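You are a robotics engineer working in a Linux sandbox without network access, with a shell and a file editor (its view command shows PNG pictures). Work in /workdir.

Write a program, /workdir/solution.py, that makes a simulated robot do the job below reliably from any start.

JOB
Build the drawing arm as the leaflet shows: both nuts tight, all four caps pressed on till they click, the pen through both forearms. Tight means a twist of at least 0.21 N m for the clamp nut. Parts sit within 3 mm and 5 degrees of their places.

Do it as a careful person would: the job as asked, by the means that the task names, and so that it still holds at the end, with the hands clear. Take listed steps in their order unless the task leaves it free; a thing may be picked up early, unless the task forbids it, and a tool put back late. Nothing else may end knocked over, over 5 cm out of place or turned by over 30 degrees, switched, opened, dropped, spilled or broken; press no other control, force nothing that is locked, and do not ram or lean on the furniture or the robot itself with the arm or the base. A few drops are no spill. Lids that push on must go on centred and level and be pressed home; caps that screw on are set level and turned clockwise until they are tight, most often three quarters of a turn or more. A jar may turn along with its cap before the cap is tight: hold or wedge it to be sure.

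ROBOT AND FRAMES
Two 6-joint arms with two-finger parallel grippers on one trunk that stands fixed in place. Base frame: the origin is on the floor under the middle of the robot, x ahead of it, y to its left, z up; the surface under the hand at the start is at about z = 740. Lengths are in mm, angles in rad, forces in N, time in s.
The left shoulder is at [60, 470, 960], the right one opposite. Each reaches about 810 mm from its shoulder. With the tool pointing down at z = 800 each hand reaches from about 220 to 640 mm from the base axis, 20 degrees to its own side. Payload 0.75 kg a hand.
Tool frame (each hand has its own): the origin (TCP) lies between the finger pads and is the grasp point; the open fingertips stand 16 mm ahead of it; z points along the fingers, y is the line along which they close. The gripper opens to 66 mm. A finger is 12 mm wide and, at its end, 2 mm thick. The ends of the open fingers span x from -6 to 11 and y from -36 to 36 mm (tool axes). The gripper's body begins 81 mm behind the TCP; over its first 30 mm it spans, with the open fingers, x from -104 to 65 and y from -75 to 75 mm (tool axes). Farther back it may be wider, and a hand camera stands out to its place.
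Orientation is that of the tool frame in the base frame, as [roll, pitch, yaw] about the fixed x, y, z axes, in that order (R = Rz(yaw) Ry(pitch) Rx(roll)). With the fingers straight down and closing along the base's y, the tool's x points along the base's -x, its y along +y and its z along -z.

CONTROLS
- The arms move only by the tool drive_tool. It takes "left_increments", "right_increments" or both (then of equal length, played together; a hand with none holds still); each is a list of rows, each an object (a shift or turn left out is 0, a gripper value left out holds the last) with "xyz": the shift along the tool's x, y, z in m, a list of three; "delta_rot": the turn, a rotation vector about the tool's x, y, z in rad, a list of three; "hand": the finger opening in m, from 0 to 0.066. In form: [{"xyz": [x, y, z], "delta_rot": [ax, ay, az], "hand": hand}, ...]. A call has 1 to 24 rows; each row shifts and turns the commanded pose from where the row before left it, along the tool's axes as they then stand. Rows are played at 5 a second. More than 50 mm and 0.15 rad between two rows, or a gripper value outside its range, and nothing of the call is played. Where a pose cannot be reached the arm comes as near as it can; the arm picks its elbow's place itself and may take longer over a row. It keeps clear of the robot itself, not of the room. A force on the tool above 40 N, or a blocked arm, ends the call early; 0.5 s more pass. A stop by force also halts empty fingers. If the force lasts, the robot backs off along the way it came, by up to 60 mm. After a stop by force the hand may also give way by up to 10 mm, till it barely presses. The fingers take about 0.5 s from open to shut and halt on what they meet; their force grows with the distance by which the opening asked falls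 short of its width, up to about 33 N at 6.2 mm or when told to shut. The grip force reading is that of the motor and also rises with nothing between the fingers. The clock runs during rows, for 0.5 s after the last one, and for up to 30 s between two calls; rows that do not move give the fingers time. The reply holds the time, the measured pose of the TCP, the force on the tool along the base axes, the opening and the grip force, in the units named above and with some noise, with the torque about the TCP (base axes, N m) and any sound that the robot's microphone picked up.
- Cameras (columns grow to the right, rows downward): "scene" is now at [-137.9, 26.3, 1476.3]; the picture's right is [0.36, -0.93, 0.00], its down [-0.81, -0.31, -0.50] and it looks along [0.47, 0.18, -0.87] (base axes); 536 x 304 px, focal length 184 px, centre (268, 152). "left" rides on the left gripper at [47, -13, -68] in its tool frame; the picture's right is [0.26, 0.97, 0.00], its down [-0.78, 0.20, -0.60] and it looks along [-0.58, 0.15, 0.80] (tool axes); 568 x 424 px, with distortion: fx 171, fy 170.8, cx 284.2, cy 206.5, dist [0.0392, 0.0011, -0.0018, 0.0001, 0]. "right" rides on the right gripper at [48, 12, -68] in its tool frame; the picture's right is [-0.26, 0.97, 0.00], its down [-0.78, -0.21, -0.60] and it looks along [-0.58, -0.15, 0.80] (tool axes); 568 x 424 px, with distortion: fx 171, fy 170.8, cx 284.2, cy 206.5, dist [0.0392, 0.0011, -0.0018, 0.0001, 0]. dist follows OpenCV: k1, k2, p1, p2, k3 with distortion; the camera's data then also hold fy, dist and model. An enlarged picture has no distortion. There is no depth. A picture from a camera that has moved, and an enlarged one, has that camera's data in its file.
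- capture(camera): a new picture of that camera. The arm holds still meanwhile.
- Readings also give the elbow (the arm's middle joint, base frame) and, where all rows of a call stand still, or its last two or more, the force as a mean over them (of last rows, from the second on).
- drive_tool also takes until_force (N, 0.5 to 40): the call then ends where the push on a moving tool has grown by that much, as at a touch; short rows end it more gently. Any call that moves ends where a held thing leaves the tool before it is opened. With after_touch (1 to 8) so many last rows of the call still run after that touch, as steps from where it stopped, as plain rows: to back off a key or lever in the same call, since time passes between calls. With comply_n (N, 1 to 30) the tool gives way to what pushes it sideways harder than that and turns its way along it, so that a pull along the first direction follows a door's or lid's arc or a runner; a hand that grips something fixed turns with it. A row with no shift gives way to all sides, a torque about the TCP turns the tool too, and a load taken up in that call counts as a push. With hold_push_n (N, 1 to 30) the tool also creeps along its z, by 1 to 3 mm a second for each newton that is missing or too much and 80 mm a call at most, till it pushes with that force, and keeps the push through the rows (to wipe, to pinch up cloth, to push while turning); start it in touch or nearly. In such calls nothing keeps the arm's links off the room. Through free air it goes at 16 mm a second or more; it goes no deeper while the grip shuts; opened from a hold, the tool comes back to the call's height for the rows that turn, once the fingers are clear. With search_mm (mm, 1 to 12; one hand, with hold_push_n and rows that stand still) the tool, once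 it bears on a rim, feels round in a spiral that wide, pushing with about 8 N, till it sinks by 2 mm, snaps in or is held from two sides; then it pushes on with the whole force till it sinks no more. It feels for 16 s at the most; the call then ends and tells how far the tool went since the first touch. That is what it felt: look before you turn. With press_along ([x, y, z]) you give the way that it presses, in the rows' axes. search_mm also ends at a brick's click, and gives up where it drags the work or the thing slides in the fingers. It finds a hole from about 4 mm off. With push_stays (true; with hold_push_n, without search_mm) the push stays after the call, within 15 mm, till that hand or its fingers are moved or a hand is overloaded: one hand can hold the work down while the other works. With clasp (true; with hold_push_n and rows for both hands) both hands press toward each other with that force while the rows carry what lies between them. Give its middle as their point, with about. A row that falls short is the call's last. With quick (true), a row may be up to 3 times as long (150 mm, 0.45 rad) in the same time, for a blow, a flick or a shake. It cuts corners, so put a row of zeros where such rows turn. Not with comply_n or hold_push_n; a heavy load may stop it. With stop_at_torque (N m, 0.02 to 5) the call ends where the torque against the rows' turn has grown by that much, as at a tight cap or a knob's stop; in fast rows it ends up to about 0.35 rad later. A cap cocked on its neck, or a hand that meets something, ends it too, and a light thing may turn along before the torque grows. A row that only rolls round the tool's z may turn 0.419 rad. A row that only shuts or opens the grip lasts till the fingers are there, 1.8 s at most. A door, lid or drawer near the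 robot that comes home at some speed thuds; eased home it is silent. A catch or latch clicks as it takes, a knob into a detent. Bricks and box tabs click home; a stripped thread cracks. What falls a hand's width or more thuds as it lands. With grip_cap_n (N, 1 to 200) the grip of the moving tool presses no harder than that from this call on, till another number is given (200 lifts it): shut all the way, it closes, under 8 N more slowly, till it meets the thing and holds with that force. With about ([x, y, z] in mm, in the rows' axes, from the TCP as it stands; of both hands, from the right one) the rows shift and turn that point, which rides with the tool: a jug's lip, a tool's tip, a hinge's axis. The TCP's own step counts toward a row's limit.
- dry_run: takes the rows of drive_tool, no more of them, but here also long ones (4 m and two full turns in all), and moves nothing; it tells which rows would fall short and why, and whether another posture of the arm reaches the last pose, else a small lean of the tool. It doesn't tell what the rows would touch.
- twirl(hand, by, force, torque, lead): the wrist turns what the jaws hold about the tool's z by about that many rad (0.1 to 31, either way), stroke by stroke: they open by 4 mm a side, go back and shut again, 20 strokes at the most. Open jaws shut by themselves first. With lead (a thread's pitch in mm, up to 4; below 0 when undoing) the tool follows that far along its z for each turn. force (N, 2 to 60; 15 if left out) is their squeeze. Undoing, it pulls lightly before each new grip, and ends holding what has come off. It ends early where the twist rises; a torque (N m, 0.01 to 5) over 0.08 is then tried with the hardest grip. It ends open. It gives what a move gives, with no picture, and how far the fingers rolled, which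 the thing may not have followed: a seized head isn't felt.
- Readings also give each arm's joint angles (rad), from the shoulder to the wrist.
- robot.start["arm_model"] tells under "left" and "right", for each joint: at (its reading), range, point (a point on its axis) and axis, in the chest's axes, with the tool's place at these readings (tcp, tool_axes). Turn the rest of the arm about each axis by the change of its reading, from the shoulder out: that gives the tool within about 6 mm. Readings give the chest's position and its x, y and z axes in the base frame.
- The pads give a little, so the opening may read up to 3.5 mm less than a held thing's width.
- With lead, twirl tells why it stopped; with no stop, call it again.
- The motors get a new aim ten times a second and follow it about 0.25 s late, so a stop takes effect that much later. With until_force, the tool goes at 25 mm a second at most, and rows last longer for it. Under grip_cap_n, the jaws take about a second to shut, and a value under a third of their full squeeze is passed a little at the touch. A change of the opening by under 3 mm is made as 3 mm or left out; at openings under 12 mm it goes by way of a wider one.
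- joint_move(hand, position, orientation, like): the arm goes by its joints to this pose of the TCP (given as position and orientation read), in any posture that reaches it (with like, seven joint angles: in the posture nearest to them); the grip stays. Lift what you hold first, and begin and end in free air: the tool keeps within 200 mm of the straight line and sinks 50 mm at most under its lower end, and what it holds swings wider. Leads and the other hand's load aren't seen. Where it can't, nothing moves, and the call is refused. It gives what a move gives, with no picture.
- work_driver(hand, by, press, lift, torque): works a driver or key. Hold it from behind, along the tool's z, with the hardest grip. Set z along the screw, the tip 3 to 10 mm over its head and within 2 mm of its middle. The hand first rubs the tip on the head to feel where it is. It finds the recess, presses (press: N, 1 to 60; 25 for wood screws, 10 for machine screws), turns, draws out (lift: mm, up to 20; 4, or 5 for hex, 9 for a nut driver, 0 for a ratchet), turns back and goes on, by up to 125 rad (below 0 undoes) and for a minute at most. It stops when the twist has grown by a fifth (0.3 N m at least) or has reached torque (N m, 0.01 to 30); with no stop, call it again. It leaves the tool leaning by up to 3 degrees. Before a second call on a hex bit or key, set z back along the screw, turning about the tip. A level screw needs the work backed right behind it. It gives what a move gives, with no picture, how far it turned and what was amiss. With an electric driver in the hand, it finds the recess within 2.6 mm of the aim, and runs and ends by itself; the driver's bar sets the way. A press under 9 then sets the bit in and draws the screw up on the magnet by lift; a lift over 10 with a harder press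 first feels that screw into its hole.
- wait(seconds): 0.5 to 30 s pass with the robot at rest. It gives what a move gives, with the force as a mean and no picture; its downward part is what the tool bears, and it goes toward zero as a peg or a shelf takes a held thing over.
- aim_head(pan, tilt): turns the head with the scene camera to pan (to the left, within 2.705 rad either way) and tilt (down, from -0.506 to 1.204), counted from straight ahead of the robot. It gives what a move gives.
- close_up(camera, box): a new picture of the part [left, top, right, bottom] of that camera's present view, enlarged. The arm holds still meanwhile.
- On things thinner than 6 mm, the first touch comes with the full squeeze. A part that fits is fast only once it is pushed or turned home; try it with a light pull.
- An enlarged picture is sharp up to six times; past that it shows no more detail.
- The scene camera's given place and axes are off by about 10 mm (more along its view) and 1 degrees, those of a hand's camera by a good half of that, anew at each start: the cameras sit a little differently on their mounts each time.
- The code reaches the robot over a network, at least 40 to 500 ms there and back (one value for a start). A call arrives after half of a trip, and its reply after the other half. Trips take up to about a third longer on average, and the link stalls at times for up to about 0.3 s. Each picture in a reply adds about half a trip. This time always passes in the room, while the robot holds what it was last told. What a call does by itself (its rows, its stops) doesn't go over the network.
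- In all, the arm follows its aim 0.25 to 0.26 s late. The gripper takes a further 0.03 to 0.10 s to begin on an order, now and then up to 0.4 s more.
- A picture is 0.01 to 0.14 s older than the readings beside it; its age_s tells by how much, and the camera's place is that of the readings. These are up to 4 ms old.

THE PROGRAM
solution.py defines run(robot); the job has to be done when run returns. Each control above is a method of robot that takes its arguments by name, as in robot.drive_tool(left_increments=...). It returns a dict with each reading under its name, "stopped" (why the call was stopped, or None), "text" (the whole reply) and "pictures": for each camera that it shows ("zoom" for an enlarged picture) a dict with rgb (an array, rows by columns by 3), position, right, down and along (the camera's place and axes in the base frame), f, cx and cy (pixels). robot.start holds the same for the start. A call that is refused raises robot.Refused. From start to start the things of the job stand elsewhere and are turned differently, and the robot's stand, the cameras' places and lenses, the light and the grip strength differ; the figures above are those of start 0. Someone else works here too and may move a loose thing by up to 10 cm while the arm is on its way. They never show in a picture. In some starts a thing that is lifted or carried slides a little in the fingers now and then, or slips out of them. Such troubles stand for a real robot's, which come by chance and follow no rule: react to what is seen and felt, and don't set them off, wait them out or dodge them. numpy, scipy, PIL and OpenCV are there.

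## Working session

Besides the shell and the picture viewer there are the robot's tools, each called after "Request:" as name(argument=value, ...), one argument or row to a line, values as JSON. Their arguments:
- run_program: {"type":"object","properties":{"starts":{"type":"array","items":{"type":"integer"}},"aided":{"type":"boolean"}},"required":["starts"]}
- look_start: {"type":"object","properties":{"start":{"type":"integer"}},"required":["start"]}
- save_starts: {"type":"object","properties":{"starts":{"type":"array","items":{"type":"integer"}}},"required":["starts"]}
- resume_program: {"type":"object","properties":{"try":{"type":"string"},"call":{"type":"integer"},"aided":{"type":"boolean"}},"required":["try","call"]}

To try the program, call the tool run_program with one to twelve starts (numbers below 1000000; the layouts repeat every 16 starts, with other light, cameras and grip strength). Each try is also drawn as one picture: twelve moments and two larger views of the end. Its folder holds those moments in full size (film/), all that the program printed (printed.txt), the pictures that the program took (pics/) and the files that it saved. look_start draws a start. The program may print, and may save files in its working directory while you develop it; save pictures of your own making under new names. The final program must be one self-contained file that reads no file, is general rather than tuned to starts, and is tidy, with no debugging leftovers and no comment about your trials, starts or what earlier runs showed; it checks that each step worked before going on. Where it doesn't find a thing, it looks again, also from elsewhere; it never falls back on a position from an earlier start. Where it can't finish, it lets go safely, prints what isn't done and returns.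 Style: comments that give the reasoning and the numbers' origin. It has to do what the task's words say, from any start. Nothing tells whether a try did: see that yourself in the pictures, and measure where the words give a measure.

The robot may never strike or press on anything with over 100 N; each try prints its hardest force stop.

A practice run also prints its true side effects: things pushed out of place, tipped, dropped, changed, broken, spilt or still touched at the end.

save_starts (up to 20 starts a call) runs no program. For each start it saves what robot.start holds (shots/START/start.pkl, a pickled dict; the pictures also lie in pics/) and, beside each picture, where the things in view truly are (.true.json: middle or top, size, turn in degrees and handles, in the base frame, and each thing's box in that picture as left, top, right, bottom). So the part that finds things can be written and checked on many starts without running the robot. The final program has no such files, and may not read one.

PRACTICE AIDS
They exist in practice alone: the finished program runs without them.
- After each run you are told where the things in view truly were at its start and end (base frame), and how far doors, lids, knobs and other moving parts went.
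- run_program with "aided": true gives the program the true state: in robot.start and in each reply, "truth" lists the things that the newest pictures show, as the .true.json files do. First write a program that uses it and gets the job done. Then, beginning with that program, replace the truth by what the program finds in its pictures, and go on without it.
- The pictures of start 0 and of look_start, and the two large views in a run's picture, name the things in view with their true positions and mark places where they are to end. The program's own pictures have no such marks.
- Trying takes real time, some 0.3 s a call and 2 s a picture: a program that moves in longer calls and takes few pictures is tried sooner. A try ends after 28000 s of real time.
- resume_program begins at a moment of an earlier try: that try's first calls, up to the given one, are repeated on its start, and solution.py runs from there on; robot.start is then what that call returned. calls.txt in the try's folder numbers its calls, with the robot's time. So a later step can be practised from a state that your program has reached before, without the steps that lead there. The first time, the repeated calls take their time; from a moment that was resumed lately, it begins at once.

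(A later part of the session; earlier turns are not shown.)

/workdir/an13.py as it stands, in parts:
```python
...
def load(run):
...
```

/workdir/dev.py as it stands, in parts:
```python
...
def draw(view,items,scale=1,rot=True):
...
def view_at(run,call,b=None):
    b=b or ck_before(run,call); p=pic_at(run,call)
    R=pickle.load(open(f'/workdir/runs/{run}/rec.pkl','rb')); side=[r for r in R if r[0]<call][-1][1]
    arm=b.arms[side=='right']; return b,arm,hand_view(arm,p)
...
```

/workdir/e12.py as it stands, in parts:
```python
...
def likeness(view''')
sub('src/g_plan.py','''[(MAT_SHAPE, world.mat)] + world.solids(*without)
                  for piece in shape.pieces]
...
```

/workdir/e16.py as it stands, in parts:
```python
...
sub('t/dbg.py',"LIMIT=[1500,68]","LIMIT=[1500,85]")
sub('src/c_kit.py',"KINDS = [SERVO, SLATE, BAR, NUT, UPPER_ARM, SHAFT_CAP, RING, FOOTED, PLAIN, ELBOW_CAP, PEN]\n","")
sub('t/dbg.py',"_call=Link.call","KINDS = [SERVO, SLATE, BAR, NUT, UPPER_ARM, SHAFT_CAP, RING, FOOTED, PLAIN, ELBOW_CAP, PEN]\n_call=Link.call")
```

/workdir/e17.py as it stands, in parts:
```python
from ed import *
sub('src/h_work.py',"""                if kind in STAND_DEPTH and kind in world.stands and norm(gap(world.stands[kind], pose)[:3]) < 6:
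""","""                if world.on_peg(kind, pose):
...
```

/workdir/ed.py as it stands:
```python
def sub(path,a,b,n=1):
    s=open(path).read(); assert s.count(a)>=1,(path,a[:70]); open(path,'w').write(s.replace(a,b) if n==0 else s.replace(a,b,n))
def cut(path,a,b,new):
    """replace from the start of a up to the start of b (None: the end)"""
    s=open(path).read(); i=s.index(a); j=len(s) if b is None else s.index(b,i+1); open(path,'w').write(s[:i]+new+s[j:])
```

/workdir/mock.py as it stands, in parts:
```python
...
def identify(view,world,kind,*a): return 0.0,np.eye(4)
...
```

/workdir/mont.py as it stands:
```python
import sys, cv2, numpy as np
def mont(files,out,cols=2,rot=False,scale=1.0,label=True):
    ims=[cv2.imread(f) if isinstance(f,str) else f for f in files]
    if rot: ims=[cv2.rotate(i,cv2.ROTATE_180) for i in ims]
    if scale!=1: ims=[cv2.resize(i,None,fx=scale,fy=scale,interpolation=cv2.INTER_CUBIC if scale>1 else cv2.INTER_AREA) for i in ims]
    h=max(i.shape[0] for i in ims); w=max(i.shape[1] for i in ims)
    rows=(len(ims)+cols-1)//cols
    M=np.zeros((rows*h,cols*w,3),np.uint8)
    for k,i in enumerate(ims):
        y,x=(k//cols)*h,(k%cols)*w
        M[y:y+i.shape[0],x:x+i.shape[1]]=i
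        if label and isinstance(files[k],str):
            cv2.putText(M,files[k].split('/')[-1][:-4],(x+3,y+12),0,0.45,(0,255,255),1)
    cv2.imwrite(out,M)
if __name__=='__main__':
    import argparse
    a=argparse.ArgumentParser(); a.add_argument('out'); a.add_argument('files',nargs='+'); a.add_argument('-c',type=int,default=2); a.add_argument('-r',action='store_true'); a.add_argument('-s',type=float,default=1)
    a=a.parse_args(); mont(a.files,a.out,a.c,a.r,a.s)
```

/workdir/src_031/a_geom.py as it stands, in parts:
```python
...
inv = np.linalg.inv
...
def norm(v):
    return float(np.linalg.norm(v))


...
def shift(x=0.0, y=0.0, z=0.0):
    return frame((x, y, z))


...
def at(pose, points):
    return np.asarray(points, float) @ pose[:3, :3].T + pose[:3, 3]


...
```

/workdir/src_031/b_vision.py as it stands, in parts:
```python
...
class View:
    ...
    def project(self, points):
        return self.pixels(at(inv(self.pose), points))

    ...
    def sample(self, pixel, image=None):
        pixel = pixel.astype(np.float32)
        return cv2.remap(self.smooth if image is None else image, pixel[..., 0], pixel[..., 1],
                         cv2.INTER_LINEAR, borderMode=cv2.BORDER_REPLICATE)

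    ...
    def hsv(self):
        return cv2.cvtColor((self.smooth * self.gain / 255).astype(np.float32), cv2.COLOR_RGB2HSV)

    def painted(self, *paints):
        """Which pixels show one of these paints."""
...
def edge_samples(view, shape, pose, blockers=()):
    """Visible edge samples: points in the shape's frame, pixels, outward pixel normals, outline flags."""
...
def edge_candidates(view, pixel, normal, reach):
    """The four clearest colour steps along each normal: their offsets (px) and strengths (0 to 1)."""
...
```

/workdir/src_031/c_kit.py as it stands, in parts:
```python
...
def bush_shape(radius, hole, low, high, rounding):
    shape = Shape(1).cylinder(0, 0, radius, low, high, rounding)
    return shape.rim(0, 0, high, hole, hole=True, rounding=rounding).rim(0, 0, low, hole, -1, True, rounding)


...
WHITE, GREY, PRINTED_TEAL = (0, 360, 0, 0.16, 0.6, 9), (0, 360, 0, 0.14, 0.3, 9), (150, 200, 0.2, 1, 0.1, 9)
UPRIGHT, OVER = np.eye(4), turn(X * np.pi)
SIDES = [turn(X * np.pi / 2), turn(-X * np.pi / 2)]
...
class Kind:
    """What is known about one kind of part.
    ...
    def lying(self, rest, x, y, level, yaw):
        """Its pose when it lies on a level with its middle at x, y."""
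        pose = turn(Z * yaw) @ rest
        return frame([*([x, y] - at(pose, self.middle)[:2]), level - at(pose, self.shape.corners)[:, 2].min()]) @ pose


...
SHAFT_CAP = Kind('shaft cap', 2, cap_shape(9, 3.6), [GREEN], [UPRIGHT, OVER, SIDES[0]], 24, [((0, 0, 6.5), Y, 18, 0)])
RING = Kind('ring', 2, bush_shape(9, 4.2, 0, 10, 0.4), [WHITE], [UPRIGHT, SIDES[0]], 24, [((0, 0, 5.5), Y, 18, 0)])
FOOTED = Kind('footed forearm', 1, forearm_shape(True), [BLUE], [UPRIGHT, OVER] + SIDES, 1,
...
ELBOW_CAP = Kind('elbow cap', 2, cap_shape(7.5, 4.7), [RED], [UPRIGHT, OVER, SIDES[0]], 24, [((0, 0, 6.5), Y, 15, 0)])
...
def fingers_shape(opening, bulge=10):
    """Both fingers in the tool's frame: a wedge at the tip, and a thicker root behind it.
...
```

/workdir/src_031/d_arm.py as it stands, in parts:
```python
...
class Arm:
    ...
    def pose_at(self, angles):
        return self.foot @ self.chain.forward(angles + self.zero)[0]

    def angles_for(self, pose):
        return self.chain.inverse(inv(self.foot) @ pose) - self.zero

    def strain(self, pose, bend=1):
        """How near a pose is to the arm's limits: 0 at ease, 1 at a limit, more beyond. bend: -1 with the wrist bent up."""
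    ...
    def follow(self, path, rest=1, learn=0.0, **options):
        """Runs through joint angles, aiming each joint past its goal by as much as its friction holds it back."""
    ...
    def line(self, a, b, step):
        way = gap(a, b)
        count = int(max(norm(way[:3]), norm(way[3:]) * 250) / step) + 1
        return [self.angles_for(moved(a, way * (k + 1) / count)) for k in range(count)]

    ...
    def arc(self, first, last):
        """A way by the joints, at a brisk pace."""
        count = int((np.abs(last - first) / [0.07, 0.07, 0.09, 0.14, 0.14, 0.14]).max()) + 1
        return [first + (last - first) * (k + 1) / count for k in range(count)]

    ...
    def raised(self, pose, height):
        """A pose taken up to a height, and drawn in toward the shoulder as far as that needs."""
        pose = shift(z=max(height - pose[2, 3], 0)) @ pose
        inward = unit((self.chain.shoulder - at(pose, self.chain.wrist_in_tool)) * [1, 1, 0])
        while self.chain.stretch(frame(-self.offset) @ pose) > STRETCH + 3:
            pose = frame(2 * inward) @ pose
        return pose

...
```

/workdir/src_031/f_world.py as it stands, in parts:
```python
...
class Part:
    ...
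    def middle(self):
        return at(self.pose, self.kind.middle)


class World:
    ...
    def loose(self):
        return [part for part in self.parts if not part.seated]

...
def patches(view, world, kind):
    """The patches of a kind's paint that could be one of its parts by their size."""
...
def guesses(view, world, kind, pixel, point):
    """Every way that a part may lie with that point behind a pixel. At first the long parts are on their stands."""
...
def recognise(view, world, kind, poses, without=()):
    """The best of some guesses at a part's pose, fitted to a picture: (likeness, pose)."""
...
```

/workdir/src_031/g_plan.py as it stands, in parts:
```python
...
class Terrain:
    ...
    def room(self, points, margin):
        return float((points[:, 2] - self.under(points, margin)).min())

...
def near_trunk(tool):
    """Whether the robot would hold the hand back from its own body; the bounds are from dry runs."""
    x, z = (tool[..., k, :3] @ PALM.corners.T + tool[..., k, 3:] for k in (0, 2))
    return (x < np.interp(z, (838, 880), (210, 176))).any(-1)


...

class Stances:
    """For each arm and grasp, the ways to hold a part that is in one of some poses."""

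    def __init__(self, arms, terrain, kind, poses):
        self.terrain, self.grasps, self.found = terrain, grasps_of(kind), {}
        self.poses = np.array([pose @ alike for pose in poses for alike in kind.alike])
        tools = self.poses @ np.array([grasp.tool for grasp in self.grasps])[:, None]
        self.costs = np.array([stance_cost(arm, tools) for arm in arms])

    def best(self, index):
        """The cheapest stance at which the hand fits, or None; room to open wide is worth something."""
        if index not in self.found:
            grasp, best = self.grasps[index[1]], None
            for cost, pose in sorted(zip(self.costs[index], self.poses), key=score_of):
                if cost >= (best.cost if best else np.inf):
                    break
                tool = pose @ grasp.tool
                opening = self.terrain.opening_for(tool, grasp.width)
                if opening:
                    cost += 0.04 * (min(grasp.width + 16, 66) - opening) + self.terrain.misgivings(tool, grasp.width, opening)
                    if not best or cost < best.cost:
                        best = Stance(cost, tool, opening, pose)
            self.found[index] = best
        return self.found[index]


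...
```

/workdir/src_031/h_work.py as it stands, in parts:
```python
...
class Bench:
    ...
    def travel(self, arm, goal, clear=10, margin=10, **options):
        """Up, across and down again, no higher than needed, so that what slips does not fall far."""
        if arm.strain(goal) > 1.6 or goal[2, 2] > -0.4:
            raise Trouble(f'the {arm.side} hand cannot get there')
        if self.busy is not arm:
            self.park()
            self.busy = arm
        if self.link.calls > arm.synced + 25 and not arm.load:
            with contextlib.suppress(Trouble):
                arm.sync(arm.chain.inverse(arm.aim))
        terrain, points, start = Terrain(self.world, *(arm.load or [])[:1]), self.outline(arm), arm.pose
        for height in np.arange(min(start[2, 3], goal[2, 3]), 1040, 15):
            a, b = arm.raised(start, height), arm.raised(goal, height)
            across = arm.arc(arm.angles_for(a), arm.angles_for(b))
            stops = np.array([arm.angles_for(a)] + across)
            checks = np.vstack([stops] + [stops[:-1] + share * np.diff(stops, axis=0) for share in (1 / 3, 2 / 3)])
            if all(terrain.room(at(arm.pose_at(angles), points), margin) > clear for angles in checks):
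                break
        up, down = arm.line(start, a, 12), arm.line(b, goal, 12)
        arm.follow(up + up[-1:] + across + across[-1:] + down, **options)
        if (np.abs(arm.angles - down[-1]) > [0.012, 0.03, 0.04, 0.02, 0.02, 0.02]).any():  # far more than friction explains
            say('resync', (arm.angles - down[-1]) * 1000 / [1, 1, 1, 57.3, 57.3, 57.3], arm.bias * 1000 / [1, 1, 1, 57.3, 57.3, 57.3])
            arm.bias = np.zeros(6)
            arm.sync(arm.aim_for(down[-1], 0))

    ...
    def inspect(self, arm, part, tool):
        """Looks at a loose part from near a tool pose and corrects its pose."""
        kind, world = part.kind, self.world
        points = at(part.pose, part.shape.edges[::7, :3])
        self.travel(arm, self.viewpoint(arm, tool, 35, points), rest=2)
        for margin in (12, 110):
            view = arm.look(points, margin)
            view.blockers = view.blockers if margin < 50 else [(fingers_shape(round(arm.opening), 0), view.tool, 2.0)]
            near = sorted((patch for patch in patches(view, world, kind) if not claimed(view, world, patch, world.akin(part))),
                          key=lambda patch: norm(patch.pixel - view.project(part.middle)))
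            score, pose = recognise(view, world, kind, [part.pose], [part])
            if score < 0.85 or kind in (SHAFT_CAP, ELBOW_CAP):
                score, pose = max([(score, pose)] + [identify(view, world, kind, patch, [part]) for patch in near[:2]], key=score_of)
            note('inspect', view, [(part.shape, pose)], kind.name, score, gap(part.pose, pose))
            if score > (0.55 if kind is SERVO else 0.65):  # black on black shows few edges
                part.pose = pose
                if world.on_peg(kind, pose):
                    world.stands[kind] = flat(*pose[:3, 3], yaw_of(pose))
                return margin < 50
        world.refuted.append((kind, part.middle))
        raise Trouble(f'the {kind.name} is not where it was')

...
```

```bash
cd /workdir && python3 mont.py /tmp/m.png runs/032_start69/n0079_inspect.jpg runs/032_start69/n0080_inspect.jpg runs/032_start69/n0093_inspect.jpg runs/032_start69/n0094_inspect.jpg runs/032_start69/n0677_inspect.jpg runs/032_start69/n0690_inspect.jpg -c 3 -s 0.9; python3 - <<'E'
from dev import *
import cv2
im=cv2.imread('runs/032_start69/n0704_survey.jpg'); print(im.shape); cv2.imwrite('/tmp/s.png',cv2.resize(im,None,fx=.8,fy=.8))
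np.set_printoptions(precision=2,suppress=True,linewidth=150)
for c in (58,116,671):
    S=pickle.load(open(f'runs/032_start69/ck_{c}.pkl','rb'))
    print(c,'base',S['base'][:3,3],'mat',S['mat'][:3,3])
    for n,p,s in S['parts']:
        if n=='ring' : print(n,p[:3,3],p[:3,2],s)
E
sed -n 60,100p dev.py | cut -c1-220; ls runs | grep -E "start(5|21|37|53)$"
```

```text
(494, 1292, 3)
58 base [477.17 -48.73 750.  ] mat [477.17 -48.73 750.  ]
ring [272.43 -15.12 747.14] [0.86 0.23 0.46] False
ring [ 624.01 -503.11  739.96] [ 0. -0.  1.] False
116 base [404.26  -3.45 750.03] mat [477.17 -48.73 750.  ]
ring [ 624.01 -503.11  739.96] [ 0. -0.  1.] False
ring [644.82 -45.06 754.54] [ 0.71 -0.1   0.69] False
671 base [384.71   1.79 750.15] mat [477.17 -48.73 750.  ]
ring [383.46 -74.83 804.91] [-0.03 -0.04  1.  ] True
ring [644.82 -45.06 754.54] [ 0.71 -0.1   0.69] False
def load_ck(path):
    g=dict(globals()); src=open('/workdir/t/dbg.py').read().replace("open('log.txt','w')","open('/tmp/log.txt','w')"); exec(src,g); return g['restore'](None,path)
def pic(run,n,cam='zoom'):
    j=json.load(open(f'/workdir/runs/{run}/pics/{n:03d}_{cam}.json')); j['rgb']=cv2.imread(f'/workdir/runs/{run}/pics/{n:03d}_{cam}.png')[...,::-1].copy(); return j
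def hand_view(arm,p):
    view=View(p,arm.gain); view.angles=arm.chain.inverse(view.pose@inv(arm.given_mount)); view.tool=arm.pose_at(view.angles); view.pose=view.tool@arm.mount; return view
np.set_printoptions(suppress=True,linewidth=200,precision=2)
def tw(p): return twist(p)*[1,1,1,57.3,57.3,57.3]
def pic_at(run,call):
    calls=[int(l.split()[0]) for l in open(f'/workdir/runs/{run}/calls.txt') if 'close_up' in l or 'capture' in l]
    files=sorted((f for f in os.listdir(f'/workdir/runs/{run}/pics') if f.endswith('.png') and not f.startswith('000')),key=lambda f:int(f.split('_')[0]))
    n,cam=files[calls.index(call)][:-4].split('_'); return pic(run,int(n),cam)
def ck_before(run,call):
    ns=[int(f.split('ck_')[1][:-4]) for f in glob.glob(f'/workdir/runs/{run}/ck_*.pkl')]
    return load_ck(f'/workdir/runs/{run}/ck_{max(n for n in ns if n<=call)}.pkl')
def view_at(run,call,b=None):
    b=b or ck_before(run,call); p=pic_at(run,call)
    R=pickle.load(open(f'/workdir/runs/{run}/rec.pkl','rb')); side=[r for r in R if r[0]<call][-1][1]
    arm=b.arms[side=='right']; return b,arm,hand_view(arm,p)
def survey_at(run,call,b):
    L=[l for l in open(f'/workdir/runs/{run}/calls.txt')]
    calls=[int(l.split()[0]) for l in L if 'close_up' in l or 'capture' in l]
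    files=sorted((f for f in os.listdir(f'/workdir/runs/{run}/pics') if f.endswith('.json') and not f.startswith('000')),key=lambda f:int(f.split('_')[0]))
    sc=[c for c,f in zip(calls,files) if json.load(open(f'/workdir/runs/{run}/pics/'+f))['position'][2]>1350]
    first=min(c for c in sc if c>=call); cs=[first]
    while cs[-1]+1 in sc: cs.append(cs[-1]+1)
    v=View(stitch([pic_at(run,c) for c in cs])); v.pose,v.gain=b.eye,b.gain; return v
007_start5
021_start5
026_start21
028_start37
029_start37
```

View /tmp/m.png

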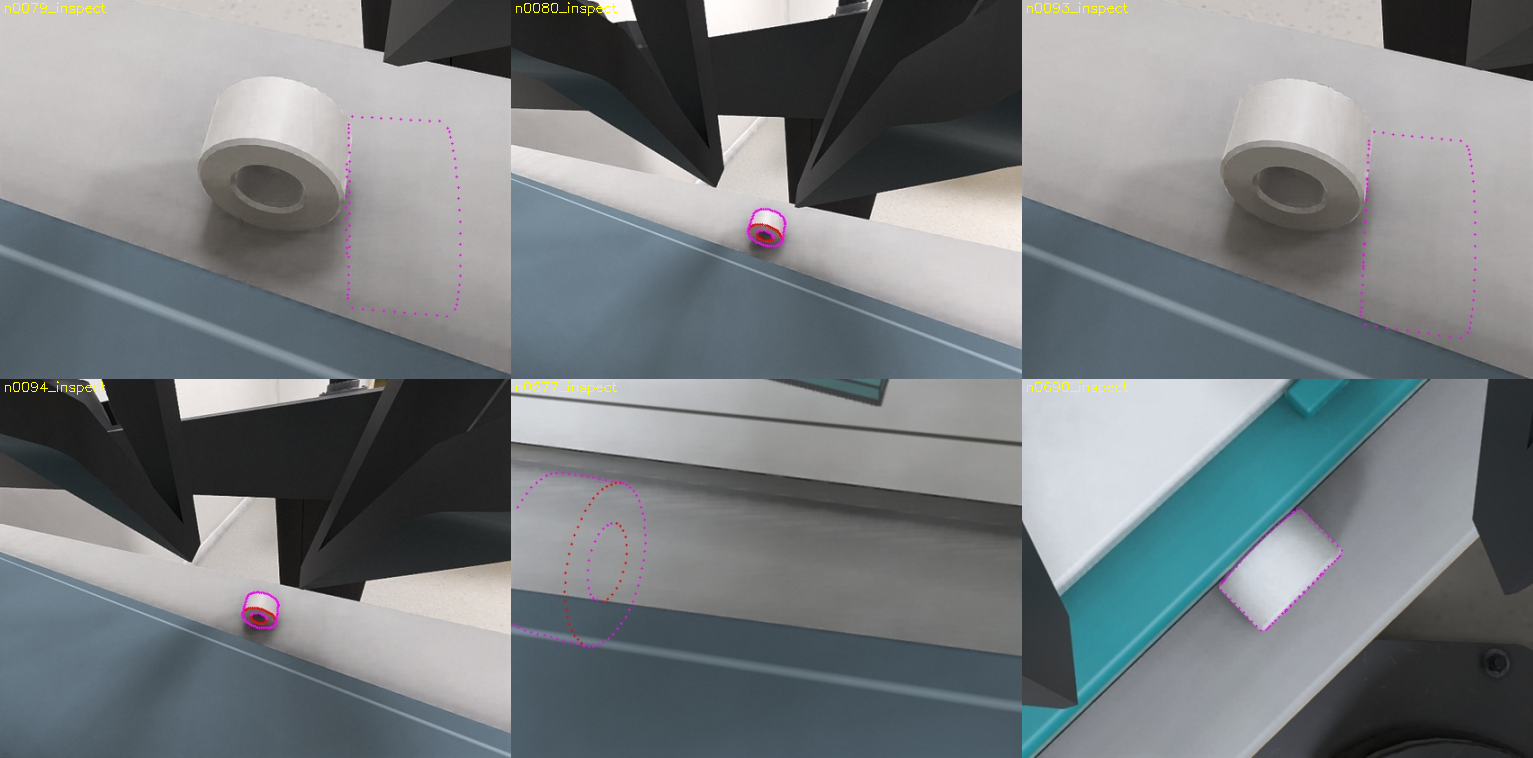

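View /tmp/s.png

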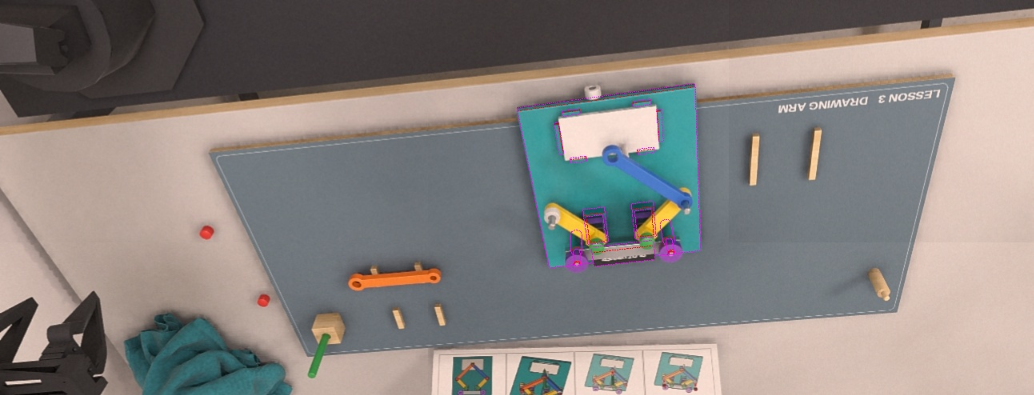

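```bash
cd /workdir && grep -n "inspect ring" runs/026_start21/log.txt runs/028_start37/log.txt runs/029_start37/log.txt | head -12; cat > an73.py <<'E'
from dev import *
import time
run='032_start69'
ims=[]
for call in (79,80,93,94,677,678):
    b,arm,view=view_at(run,call)
    w=b.world; kind=RING
    part=min((p for p in w.loose() if p.kind.name=='ring'),key=lambda p:p.middle[0]) if call<600 else [p for p in w.loose() if p.kind.name=='ring'][0]
    kind=part.kind
    view.blockers=[(fingers_shape(round(66),0),view.tool,0.0)]
    t=time.time()
    G=sys.modules['dev'].__dict__
    score,pose=recognise(view,w,kind,guesses(view,w,kind,view.project(part.middle),kind.middle),[part])
    print(call,score,at(pose,kind.middle),pose[:3,2],time.time()-t, len(patches(view,w,kind)))
    _, pixel, normal, outline = edge_samples(view, kind.shape, pose, ())
    scale = view.f / max(at(inv(view.pose) @ pose, kind.middle)[2], 20); aside = max(2.0, scale) * normal
    place, strength = edge_candidates(view, pixel, normal, 4)
    edges = np.average(((strength > 0.05) & (np.abs(place) < max(1.0, 0.3 * scale))).any(1), weights=1 + outline)
    mask = view.painted(*kind.paints).astype(np.float32)
    print('  edges',edges,[view.sample((pixel + k * aside)[None, outline], mask).mean() for k in (-1, 1)], view.hsv[tuple(view.project(at(pose,kind.middle)).astype(int)[::-1])])
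    ims.append(draw(view,[(kind.shape,pose)]))
cv2.imwrite('/tmp/m.png',np.vstack([np.hstack(ims[:3]),np.hstack(ims[3:])]))
E
timeout 300 python3 an73.py
```

```text
runs/026_start21/log.txt:9:87 inspect ring 0.67 [-3.0 0.6 -1.4 1.2 5.0 0.3]
runs/026_start21/log.txt:10:93 inspect ring 0.90 [12.1 1.6 3.5 1.4 -20.7 178.6]
runs/026_start21/log.txt:355:658 inspect ring 0.88 [1.8 -1.3 0.2 -0.1 0.4 3.3]
runs/026_start21/log.txt:401:722 inspect ring 0.82 [0.6 -1.5 -0.1 -0.4 -0.2 -0.0]
runs/028_start37/log.txt:9:80 inspect ring 0.86 [-3.4 0.1 -2.0 -7.3 24.3 -1.6]
runs/028_start37/log.txt:85:198 inspect ring 0.80 [0.2 0.6 -0.8 -0.1 -0.2 2.8]
79 0.6912607349735675 [271.49 -14.29 747.71] [ 0.98  0.2  -0.  ] 1.058304786682129 4
  edges 0.8976744186046511 [np.float32(0.4659091), np.float32(0.54545456)] [27.42  0.12  0.5 ]
80 0.6266729173677809 [271.97 -14.13 748.32] [-0.99 -0.13  0.  ] 1.0602540969848633 7
  edges 0.8018433179723502 [np.float32(0.4720418), np.float32(0.54112536)] [24.76  0.11  0.53]
93 0.6452168659076971 [271.49 -14.34 747.98] [0.98 0.19 0.  ] 0.713294267654419 3
  edges 0.8202764976958525 [np.float32(0.4668627), np.float32(0.5273876)] [26.09  0.11  0.47]
94 0.6146230093855869 [271.7  -14.19 748.2 ] [ 0.99  0.13 -0.  ] 0.8663146495819092 4
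  edges 0.7824074074074074 [np.float32(0.44823122), np.float32(0.49918804)] [25.8   0.08  0.46]
677 0.3188235353722292 [657.09 -46.54 747.77] [ 0.1   0.99 -0.07] 1.08201265335083 1
  edges 0.33640552995391704 [np.float32(0.0), np.float32(0.0)] [21.49  0.06  0.5 ]
678 0.35793083612481363 [654.33 -23.47 750.74] [-0.27 -0.93  0.26] 1.194739580154419 7
  edges 0.4212962962962963 [np.float32(0.21032304), np.float32(0.13974719)] [6.47 0.04 0.6 ]
```

```bash
cd /workdir && cp -r src src_032 && cat > e20.py <<'E'
from ed import *
sub('src/c_kit.py',"""RING = Kind('ring', 2, bush_shape(9, 4.2, 0, 10, 0.4), [WHITE], [UPRIGHT, SIDES[0]], 24, [((0, 0, 5.5), Y, 18, 0)])""",
"""RING = Kind('ring', 2, bush_shape(9, 4.2, 0, 10, 0.4), [WHITE, GREY], [UPRIGHT, SIDES[0]], 24,  # grey where it is in shade
            [((0, 0, 5.5), Y, 18, 0), ((0, 0, 8.5), Y, 18, 3), ((0, 0, 1.5), Y, 18, 3)])""")
sub('src/h_work.py',"""            if score < 0.85 or kind in (SHAFT_CAP, ELBOW_CAP):
                score, pose = max([(score, pose)] + [identify(view, world, kind, patch, [part]) for patch in near[:2]], key=score_of)
""","""            if score < 0.85 or kind in (SHAFT_CAP, ELBOW_CAP):
                found = [(score, pose)] + [identify(view, world, kind, patch, [part]) for patch in near[:2]]
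                if kind is RING:  # on the white table it makes no patch of its own
                    poses = guesses(view, world, kind, view.project(part.middle), kind.middle)
                    found.append(recognise(view, world, kind, poses, [part]))
                score, pose = max(found, key=score_of)
""")
cut('src/h_work.py',"""        for height in np.arange(min(start[2, 3], goal[2, 3]), 1040, 15):""","""        arm.follow(up + up[-1:]""",
"""        for height in np.arange(min(start[2, 3], goal[2, 3]), 1040, 15):
            ends = [arm.angles_for(arm.raised(pose, height)) for pose in (start, goal)]
            way = [arm.pose_at(angles) for angles in np.linspace(*ends, 3 * len(arm.arc(*ends)) + 1)]
            if all(terrain.room(at(pose, points), margin) > clear for pose in way):
                break
        if arm.load:
            rooms = np.array([terrain.room(at(pose, points), margin + 5) - clear - 12 for pose in way])
            way = skimming(arm, way, rooms, start, goal)
        up, down = arm.line(start, way[0], 12), arm.line(way[-1], goal, 12)
        across = [arm.angles_for(pose) for pose in way[3::3]]
""")
sub('src/h_work.py','''"""Up, across and down again, no higher than needed, so that what slips does not fall far."""''','''"""Up, across and down again, no higher than needed."""''')
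sub('src/g_plan.py','''class Stances:''','''def skimming(arm, way, rooms, start, goal):
    """A level way, lowered in gentle slopes by the room to spare under it: what slips should not fall far and roll away."""
    for index, end in ((0, start), (-1, goal)):
        rooms[index] = min(rooms[index], way[index][2, 3] - end[2, 3])
    lowest = np.array([shift(z=-room) @ pose for pose, room in zip(way, rooms)])
    rooms = rooms.clip(0) * ~near_trunk(shift(x=-10) @ lowest) * (arm.strain(lowest) < 1.15)
    run = np.r_[0, np.cumsum(np.linalg.norm(np.diff(lowest[:, :2, 3], axis=0), axis=1))]
    dips = (rooms + 0.7 * (np.abs(run[:, None] - run) - 20).clip(0)).min(1)  # level for half a row on either side
    return [shift(z=-dip) @ pose for pose, dip in zip(way, dips)]


class Stances:''')
E
python3 e20.py; sed -n '/def travel/,/def viewpoint/p' src/h_work.py; cat mock.py | cut -c1-200; sed -n 20,94p src/d_arm.py
```

```text
    def travel(self, arm, goal, clear=10, margin=10, **options):
        """Up, across and down again, no higher than needed."""
        if arm.strain(goal) > 1.6 or goal[2, 2] > -0.4:
            raise Trouble(f'the {arm.side} hand cannot get there')
        if self.busy is not arm:
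            self.park()
            self.busy = arm
        if self.link.calls > arm.synced + 25 and not arm.load:
            with contextlib.suppress(Trouble):
                arm.sync(arm.chain.inverse(arm.aim))
        terrain, points, start = Terrain(self.world, *(arm.load or [])[:1]), self.outline(arm), arm.pose
        for height in np.arange(min(start[2, 3], goal[2, 3]), 1040, 15):
            ends = [arm.angles_for(arm.raised(pose, height)) for pose in (start, goal)]
            way = [arm.pose_at(angles) for angles in np.linspace(*ends, 3 * len(arm.arc(*ends)) + 1)]
            if all(terrain.room(at(pose, points), margin) > clear for pose in way):
                break
        if arm.load:
            rooms = np.array([terrain.room(at(pose, points), margin + 5) - clear - 12 for pose in way])
            way = skimming(arm, way, rooms, start, goal)
        up, down = arm.line(start, way[0], 12), arm.line(way[-1], goal, 12)
        across = [arm.angles_for(pose) for pose in way[3::3]]
        arm.follow(up + up[-1:] + across + across[-1:] + down, **options)
        if (np.abs(arm.angles - down[-1]) > [0.012, 0.03, 0.04, 0.02, 0.02, 0.02]).any():  # far more than friction explains
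            say('resync', (arm.angles - down[-1]) * 1000 / [1, 1, 1, 57.3, 57.3, 57.3], arm.bias * 1000 / [1, 1, 1, 57.3, 57.3, 57.3])
            arm.bias = np.zeros(6)
            arm.sync(arm.aim_for(down[-1], 0))

    def viewpoint(self, arm, tool, clear, points):
# control flow + planning only: the beliefs are the truth, nothing touches
import sys,glob,os,time
os.makedirs('/tmp/mock',exist_ok=True); here='/workdir/'
for f in sorted(glob.glob(os.environ.get('MOCKSRC',here+'src')+'/*.py')): exec(compile(open(f).read(),f,'exec'))
os.chdir('/tmp/mock'); exec(open(here+'t/dbg.py').read()); LIMIT[0]=5000
def note(tag,view,items,*a): say(tag,*a)
def checkpoint(*a): pass
def fit(sights,pose,spread,reaches=0,prior=None): return pose,0.9,np.eye(6)
def slide(view,shape,pose,*a,**k): return 0.9,pose
def likeness(*a): return 0.9
def patches(*a): return []
def find_parts(view,world): return world.loose()
def stitch(p): return p[0]
Bench.survey=lambda s:s.park()
b=restore(None,sys.argv[1] if os.path.isabs(sys.argv[1]) else here+sys.argv[1])
class Mock:
    Refused=ValueError
    def __init__(s): s.aim={a.side:a.aim.copy() for a in b.arms}; s.r=dict(b.link.reply); s.width=None; s.start=b.start0
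    def reply(s,**k):
        for side,p in s.aim.items():
            s.r[side+'_position']=p[:3,3].copy(); s.r[side+'_orientation']=Rotation.from_matrix(p[:3,:3]).as_euler('xyz')
        return {**s.r,'stopped':None,'text':'','heard':None,**k}
    def drive_tool(s,**k):
        side='left' if 'left_increments' in k else 'right'; assert len(k[side+'_increments'])<=24; out={}
        arm=b.arms[side=='right']
        for row in k[side+'_increments']:
            xyz,rot=np.array(row.get('xyz',[0,0,0])),np.array(row.get('delta_rot',[0,0,0]))
            assert norm(xyz)<=.05 and (norm(rot)<=.15 or norm(rot[:2])+norm(xyz)==0 and norm(rot)<=.419),row
            s.aim[side]=s.aim[side]@untwist(np.r_[xyz*1000,rot])
            if 'hand' in row: s.r[side+'_opening']=row['hand']*1000 or (s.width or 28)-1.2
        if 'stop_at_torque' in k:
            step=b.undone()[0][2]
            if step.part.pose[2,3]-b.seat(step)[2,3]<1.2: out['stopped']='torque'; s.aim[side]=s.aim[side]@turn(-rot*len(k[side+'_increments'])*(.9 if k['stop_at_torque']>.11 else 0))
        names=[f.f_code.co_name for f,_ in traceback.walk_stack(None)]
        if ('press' in names and not b.link.count('snap')-b.link.count('pop')>len(b.built(SHAFT_CAP)+b.built(ELBOW_CAP))) or 'pinch' in names and k[side+'_increments'][0].get('hand')==0: out['heard']=
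        return s.reply(**out)
    def joint_move(s,hand,position,orientation,like):
        s.aim[hand]=frame(position,Rotation.from_euler('xyz',orientation).as_matrix()); return s.reply()
    def close_up(s,camera,box):
        pose=b.eye if camera=='scene' else s.aim[camera]@b.arms[camera=='right'].given_mount
        return s.reply(pictures={'zoom':dict(rgb=np.zeros((42,56,3),np.uint8),f=30,cx=28,cy=21,position=pose[:3,3],right=pose[:3,0],down=pose[:3,1],along=pose[:3,2])})
m=b.link.robot=Mock()
Arm.SAG=Arm.FRICTION=np.zeros(6); Arm.push=property(lambda s:2.3); Arm.torque=property(lambda s:0.4)
_take=Bench.take
def take(self,part,move): m.width=move.grasp.width; _take(self,part,move); m.width=None
Bench.take=take
def identify(view,world,kind,*a): return 0.0,np.eye(4)
b.link.sounds=['snap']*len(b.built(SHAFT_CAP)+b.built(ELBOW_CAP))
if len(sys.argv)>2: exec(sys.argv[2])
t0=time.time(); b.build(); b.park()
print('next',[t[0] for t in b.undone()][:1],CALLS[0],round(time.time()-t0))
print(''.join(l[:95]+'\n' for l in open('log.txt').read().split('\n') if ' move ' in l or ' pinch ' in l and '[' in l or 'TASK' in l and 'fit' in l).replace('\n',' | ').replace('TASK fit the','\n'))
        self.points = at(chest, np.array(model['point'])[TURNING])
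        self.axes = unit(np.array(model['axis'])[TURNING] @ chest[:3, :3].T)
        self.tool = chest @ frame(model['tcp'], Rotation.from_matrix(np.array(model['tool_axes']).T).as_matrix())
        self.shoulder, elbow, wrist = self.points[[1, 2, 4]]
        self.upper, self.lower = elbow - self.shoulder, wrist - elbow
        self.wrist_in_tool = at(inv(self.tool), wrist)
        self.clockwise = np.sign(self.axes[5] @ self.tool[:3, 2])  # the two arms count their last joint oppositely

    def forward(self, angles):
        """The tool's pose, and how its place and turn (base axes) change with each joint."""
        pose, points, axes = np.eye(4), [], []
        for point, axis, angle in zip(self.points, self.axes, angles - self.home):
            points.append(at(pose, point))
            axes.append(pose[:3, :3] @ axis)
            spin = turn(axis * angle)[:3, :3]
            pose = pose @ frame(point - spin @ point, spin)
        pose = pose @ self.tool
        return pose, np.hstack([np.cross(axes, pose[:3, 3] - points), axes]).T

    def stretch(self, pose):
        return np.linalg.norm(self.to_wrist(pose), axis=-1)

    def to_wrist(self, pose):
        return pose[..., :3, :3] @ self.wrist_in_tool + pose[..., :3, 3] - self.shoulder

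    def inverse(self, pose):
        """The joint angles for a pose. The model's axes meet only nearly; a second pass takes out what that leaves."""
        angles = self.rough_inverse(pose)
        return angles + wrap(angles - self.rough_inverse(self.forward(angles)[0]))

    def rough_inverse(self, pose):
        """Closed form, also for a stack of poses, with the elbow up.

        The wrist bends down, as at the start, unless that rolls the forearm right over.
        """
        axes, way, a, b = self.axes, self.to_wrist(pose), norm(self.upper), norm(self.lower)
        waist = angle_about(axes[0], self.upper + self.lower, way)
        bend = angle_about(axes[2], self.upper, self.lower)
        elbow = np.sign(bend) * np.arccos(np.clip(((way * way).sum(-1) - a * a - b * b) / (2 * a * b), -1, 1)) - bend
        change = [waist, angle_about(axes[1], self.upper + rotated(axes[2], elbow, self.lower), rotated(axes[0], -waist, way)), elbow]
        # Each joint in turn is undone on the tool's z and x; the wrist's joints make up what is left.
        ends = np.array([pose[..., :3, 2], pose[..., :3, 0]])
        for k, axis in enumerate(axes[:5]):
            if k >= 3:
                change.append(angle_about(axis, self.tool[:3, 2], ends[0]))
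            ends = rotated(axis, -change[k], ends)
        angles = wrap(self.home + np.stack(change + [angle_about(axes[5], self.tool[:3, 0], ends[1])], -1))
        return np.where(np.abs(angles[..., 3:4]) < 1.85, angles, wrap(angles * [1, 1, 1, 1, -1, 1] + [0, 0, 0, np.pi, 0, np.pi]))


class Link:
    """The robot, its newest reply, and what its microphone has heard."""

    def __init__(self, robot):
        self.robot, self.reply = robot, robot.start
        self.calls, self.sounds = 0, []

    def call(self, name, **arguments):
        self.calls += 1
        try:
            reply = getattr(self.robot, name)(**arguments)
        except self.robot.Refused as refusal:
            raise Trouble(f'{name} was refused: {refusal}')
        self.reply = {**self.reply, **reply}
        if reply.get('heard'):
            self.sounds.append(str(reply['heard']))
        return reply

    def count(self, sound):
        return sum(heard.count(sound) for heard in self.sounds)


class Arm:
    """One arm, steered in true poses: it allows for its readings' errors and for its joints' friction."""
```

```bash
cd /workdir && cat > /tmp/x1.py <<'E'
_sk=skimming
def skimming(arm,way,rooms,start,goal):
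    r0=rooms.copy()+22; out=_sk(arm,way,rooms,start,goal); d=np.array([a[2,3]-b_[2,3] for a,b_ in zip(way,out)])
    if len(way)>7: print(arm.load[0].kind.name,len(way)//3,'room',np.round(r0[::3]).astype(int).tolist(),'->',np.round((r0-d)[::3]).astype(int).tolist(), 'min',round((r0-d).min()))
    return out
E
(timeout 200 python3 mock.py runs/032_start65/ck_58.pkl "exec(open('/tmp/x1.py').read(),globals())" > /tmp/o1.txt 2>&1 &) ; ls runs/032_start65/ck_* | head -3
cat > /tmp/x2.py <<'E'
p=[p for p in b.world.loose() if p.kind is RING][0]
p.pose=RING.lying(SIDES[0],259,-17,740,np.pi/2); print(p.pose[:3,2], at(b.world.base,[-117.5,0,0]))
E
timeout 200 python3 mock.py runs/032_start69/ck_671.pkl "exec(open('/tmp/x2.py').read(),globals())" | cut -c1-400; sleep 25; cut -c1-230 /tmp/o1.txt
```

```text
runs/032_start65/ck_127.pkl
runs/032_start65/ck_152.pkl
runs/032_start65/ck_179.pkl
Traceback (most recent call last):
  File "/workdir/mock.py", line 15, in <module>
    b=restore(None,sys.argv[1] if os.path.isabs(sys.argv[1]) else here+sys.argv[1])
  File "<string>", line 39, in restore
FileNotFoundError: [Errno 2] No such file or directory: '/workdir/runs/032_start65/ck_58.pkl'
```

```bash
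cd /workdir && sed -n 1,8p runs/032_start73/log.txt; sed -n 34,42p runs/032_start73/log.txt; echo; sed -n 112,128p runs/032_start76/log.txt; echo; sed -n 555,570p runs/032_start76/log.txt; echo; sed -n 578,592p runs/032_start77/log.txt; echo; sed -n 422,440p runs/032_start78/log.txt; python3 mont.py /tmp/m.png runs/032_start73/n0063_inspect.jpg runs/032_start73/n0064_inspect.jpg runs/032_start73/n0136_inspect.jpg runs/032_start73/n0137_inspect.jpg runs/032_start76/n0297_after.jpg runs/032_start76/n0946_after.jpg runs/032_start77/n1012_after.jpg runs/032_start78/n0736_after.jpg -c 4 -s 0.8
```

```text
0 TASK find the kit
60 CHECKPOINT find the kit t 139 cpu 48
60 TASK bring the base within reach
63 inspect servo 0.54 [-3.4 -0.4 2.7 1.0 -0.7 1.0]
64 inspect servo 0.49 [-4.0 -1.9 1.3 -0.1 0.1 0.6]
64 TROUBLE bring the base within reach: the servo is not where it was 
75 survey [472.9 51.7] 0.43
75 TASK bring the base within reach
129 search servo []
132 resync [4.2 -5.4 17.2 -2.4 -25.0 1.6] [0.2 11.4 0.8 2.0 2.7 2.3]
134 search servo [0.7 0.7]
136 inspect servo 0.52 [0.4 -0.2 4.3 0.9 -0.2 0.3]
137 inspect servo 0.51 [1.2 3.6 -1.3 3.9 0.9 0.7]
137 TROUBLE fit the right servo: the servo is not where it was 
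139 resync [-13.1 1.1 4.1 1.5 -2.9 -13.6] [0.0 0.0 0.0 0.0 0.0 0.0]
149 survey [403.6 1.7] 0.86
149 TASK fit the right servo

287 sunk [0.4 0.3 7.8] lag 3.65 push 4.11
288 rubbed [0.3 -0.6 2.5] 5.30
289 sunk [0.4 -0.5 2.4] lag 1.91 push 5.60
290 rubbed [0.3 -0.1 2.4] 5.75
291 rubbed [0.4 -0.1 2.0] 4.51
292 sunk [0.3 -0.2 2.2] lag 2.92 push 4.59
293 rubbed [0.3 0.3 2.1] 4.29
294 sunk [0.2 0.7 1.7] lag 2.53 push 4.08
297 base 0.87 [-2.0 -0.5 0.2 0.1 -0.0 -0.3]
297 after 0.77 [-0.4 0.0 3.4] [4.5 0.4]
297 TROUBLE fit the clamp bar: the clamp bar is not in its place 
312 survey [403.6 -23.9] -0.89
312 TASK fit the clamp bar
315 inspect clamp bar 0.87 [-0.6 0.6 -3.2 -2.7 7.2 179.5]
316 base 0.89 [0.3 -0.3 0.6 0.1 -0.2 -0.1]
316 CHECKPOINT fit the clamp bar t 768 cpu 143
316 TASK fit the left nut

938 sunk [-0.1 0.1 13.4] lag 0.00 push -0.49
939 sunk [-0.2 -0.0 10.1] lag 0.00 push 0.36
940 sunk [0.1 0.3 7.5] lag 1.40 push -0.39
941 sunk [-0.2 0.1 3.5] lag 0.00 push 0.30
942 sunk [0.6 1.6 1.8] lag 2.32 push 7.56
943 rubbed [2.7 0.5 1.5] 8.46
946 base 0.96 [0.4 -0.1 -0.1 -0.1 0.1 -0.0]
946 after 0.77 [4.1 -1.5 -0.3] [1.3 5.8]
946 TROUBLE fit the pen: the pen is not in its place 
962 survey [397.4 -22.8] -1.43
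962 TASK fit the pen
964 inspect pen 0.94 [-3.4 0.3 0.4 0.0 1.6 -10.0]
965 base 0.94 [-0.2 -0.2 0.4 -0.1 -0.0 -0.2]
965 CHECKPOINT fit the pen t 2157 cpu 232

1005 rubbed [-0.4 0.7 14.4] 0.48
1006 sunk [-0.1 0.5 11.0] lag 2.66 push 0.15
1007 sunk [0.2 0.8 7.0] lag 0.00 push -0.35
1008 sunk [0.5 0.7 3.3] lag 0.00 push 0.53
1009 sunk [0.5 0.6 -0.3] lag 0.00 push 0.84
1012 base 0.91 [-0.7 -0.0 -0.1 0.0 -0.1 0.1]
1012 carrier 0.83 [0.0 0.2 -1.0 0.1 0.3 -1.7] 1.07
1012 after 0.33 [3.0 -4.1 1.9] [2.6 1.2]
1012 TROUBLE fit the footed forearm: the footed forearm is not in its place 
1021 survey [450.2 -69.1] -1.28
1021 TASK fit the footed forearm
1024 inspect footed forearm 0.81 [-2.5 2.7 -1.8 -2.2 0.5 5.1]
1025 base 0.92 [-0.6 -0.9 0.5 -0.1 -0.1 -0.4]
1025 carrier 0.86 [-0.3 -1.0 0.2 0.1 -0.2 0.4] 1.25
1025 CHECKPOINT fit the footed forearm t 2419 cpu 285

727 carrier 0.50 [4.4 4.6 -0.1 0.3 -0.2 1.6] 1.38
727 room 0.29 36.62 -0.52
730 settled 2 [1.1 -0.9 1.0] push 3.15 bias [1.2 9.2 -2.2 -1.5 5.1 -1.4]
731 sunk [0.3 -0.5 5.2] lag 0.00 push -1.13
732 sunk [1.1 0.1 2.6] lag 1.42 push -0.56
733 sunk [1.0 0.7 1.0] lag 2.72 push 3.53
736 base 0.95 [0.1 -0.1 -0.2 -0.0 0.0 -0.0]
736 carrier 0.95 [-5.7 -3.5 -0.7 0.2 0.4 -2.4] 1.02
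736 after 0.38 [2.0 -0.8 5.4] [3.0 3.3]
736 TROUBLE fit the left elbow cap: the left elbow cap is not in its place 
745 survey [393.8 -5.8] -0.71
745 TASK fit the left elbow cap
749 inspect elbow cap 0.95 [-2.0 -1.0 0.4 0.0 -0.1 10.5]
752 settled 1 [0.5 0.7 -0.8] push -1.57 bias [-1.0 7.1 -1.0 2.3 5.1 -0.4]
756 grip 13.90 miss [-1.2 0.1 -1.4 0.4 0.3 -0.2]
757 move left True 0.37 lean 2.56 [0.0 0.0 6.5] 31 31
762 load elbow cap 0.97 [-0.7 0.3 -1.4 -0.0 -0.0 -0.0] 0.97
762 base 0.87 [0.2 -0.3 0.5 -0.0 0.0 0.0]
762 carrier 0.76 [0.0 0.1 0.4 -0.1 -0.3 -0.1] 1.22
```

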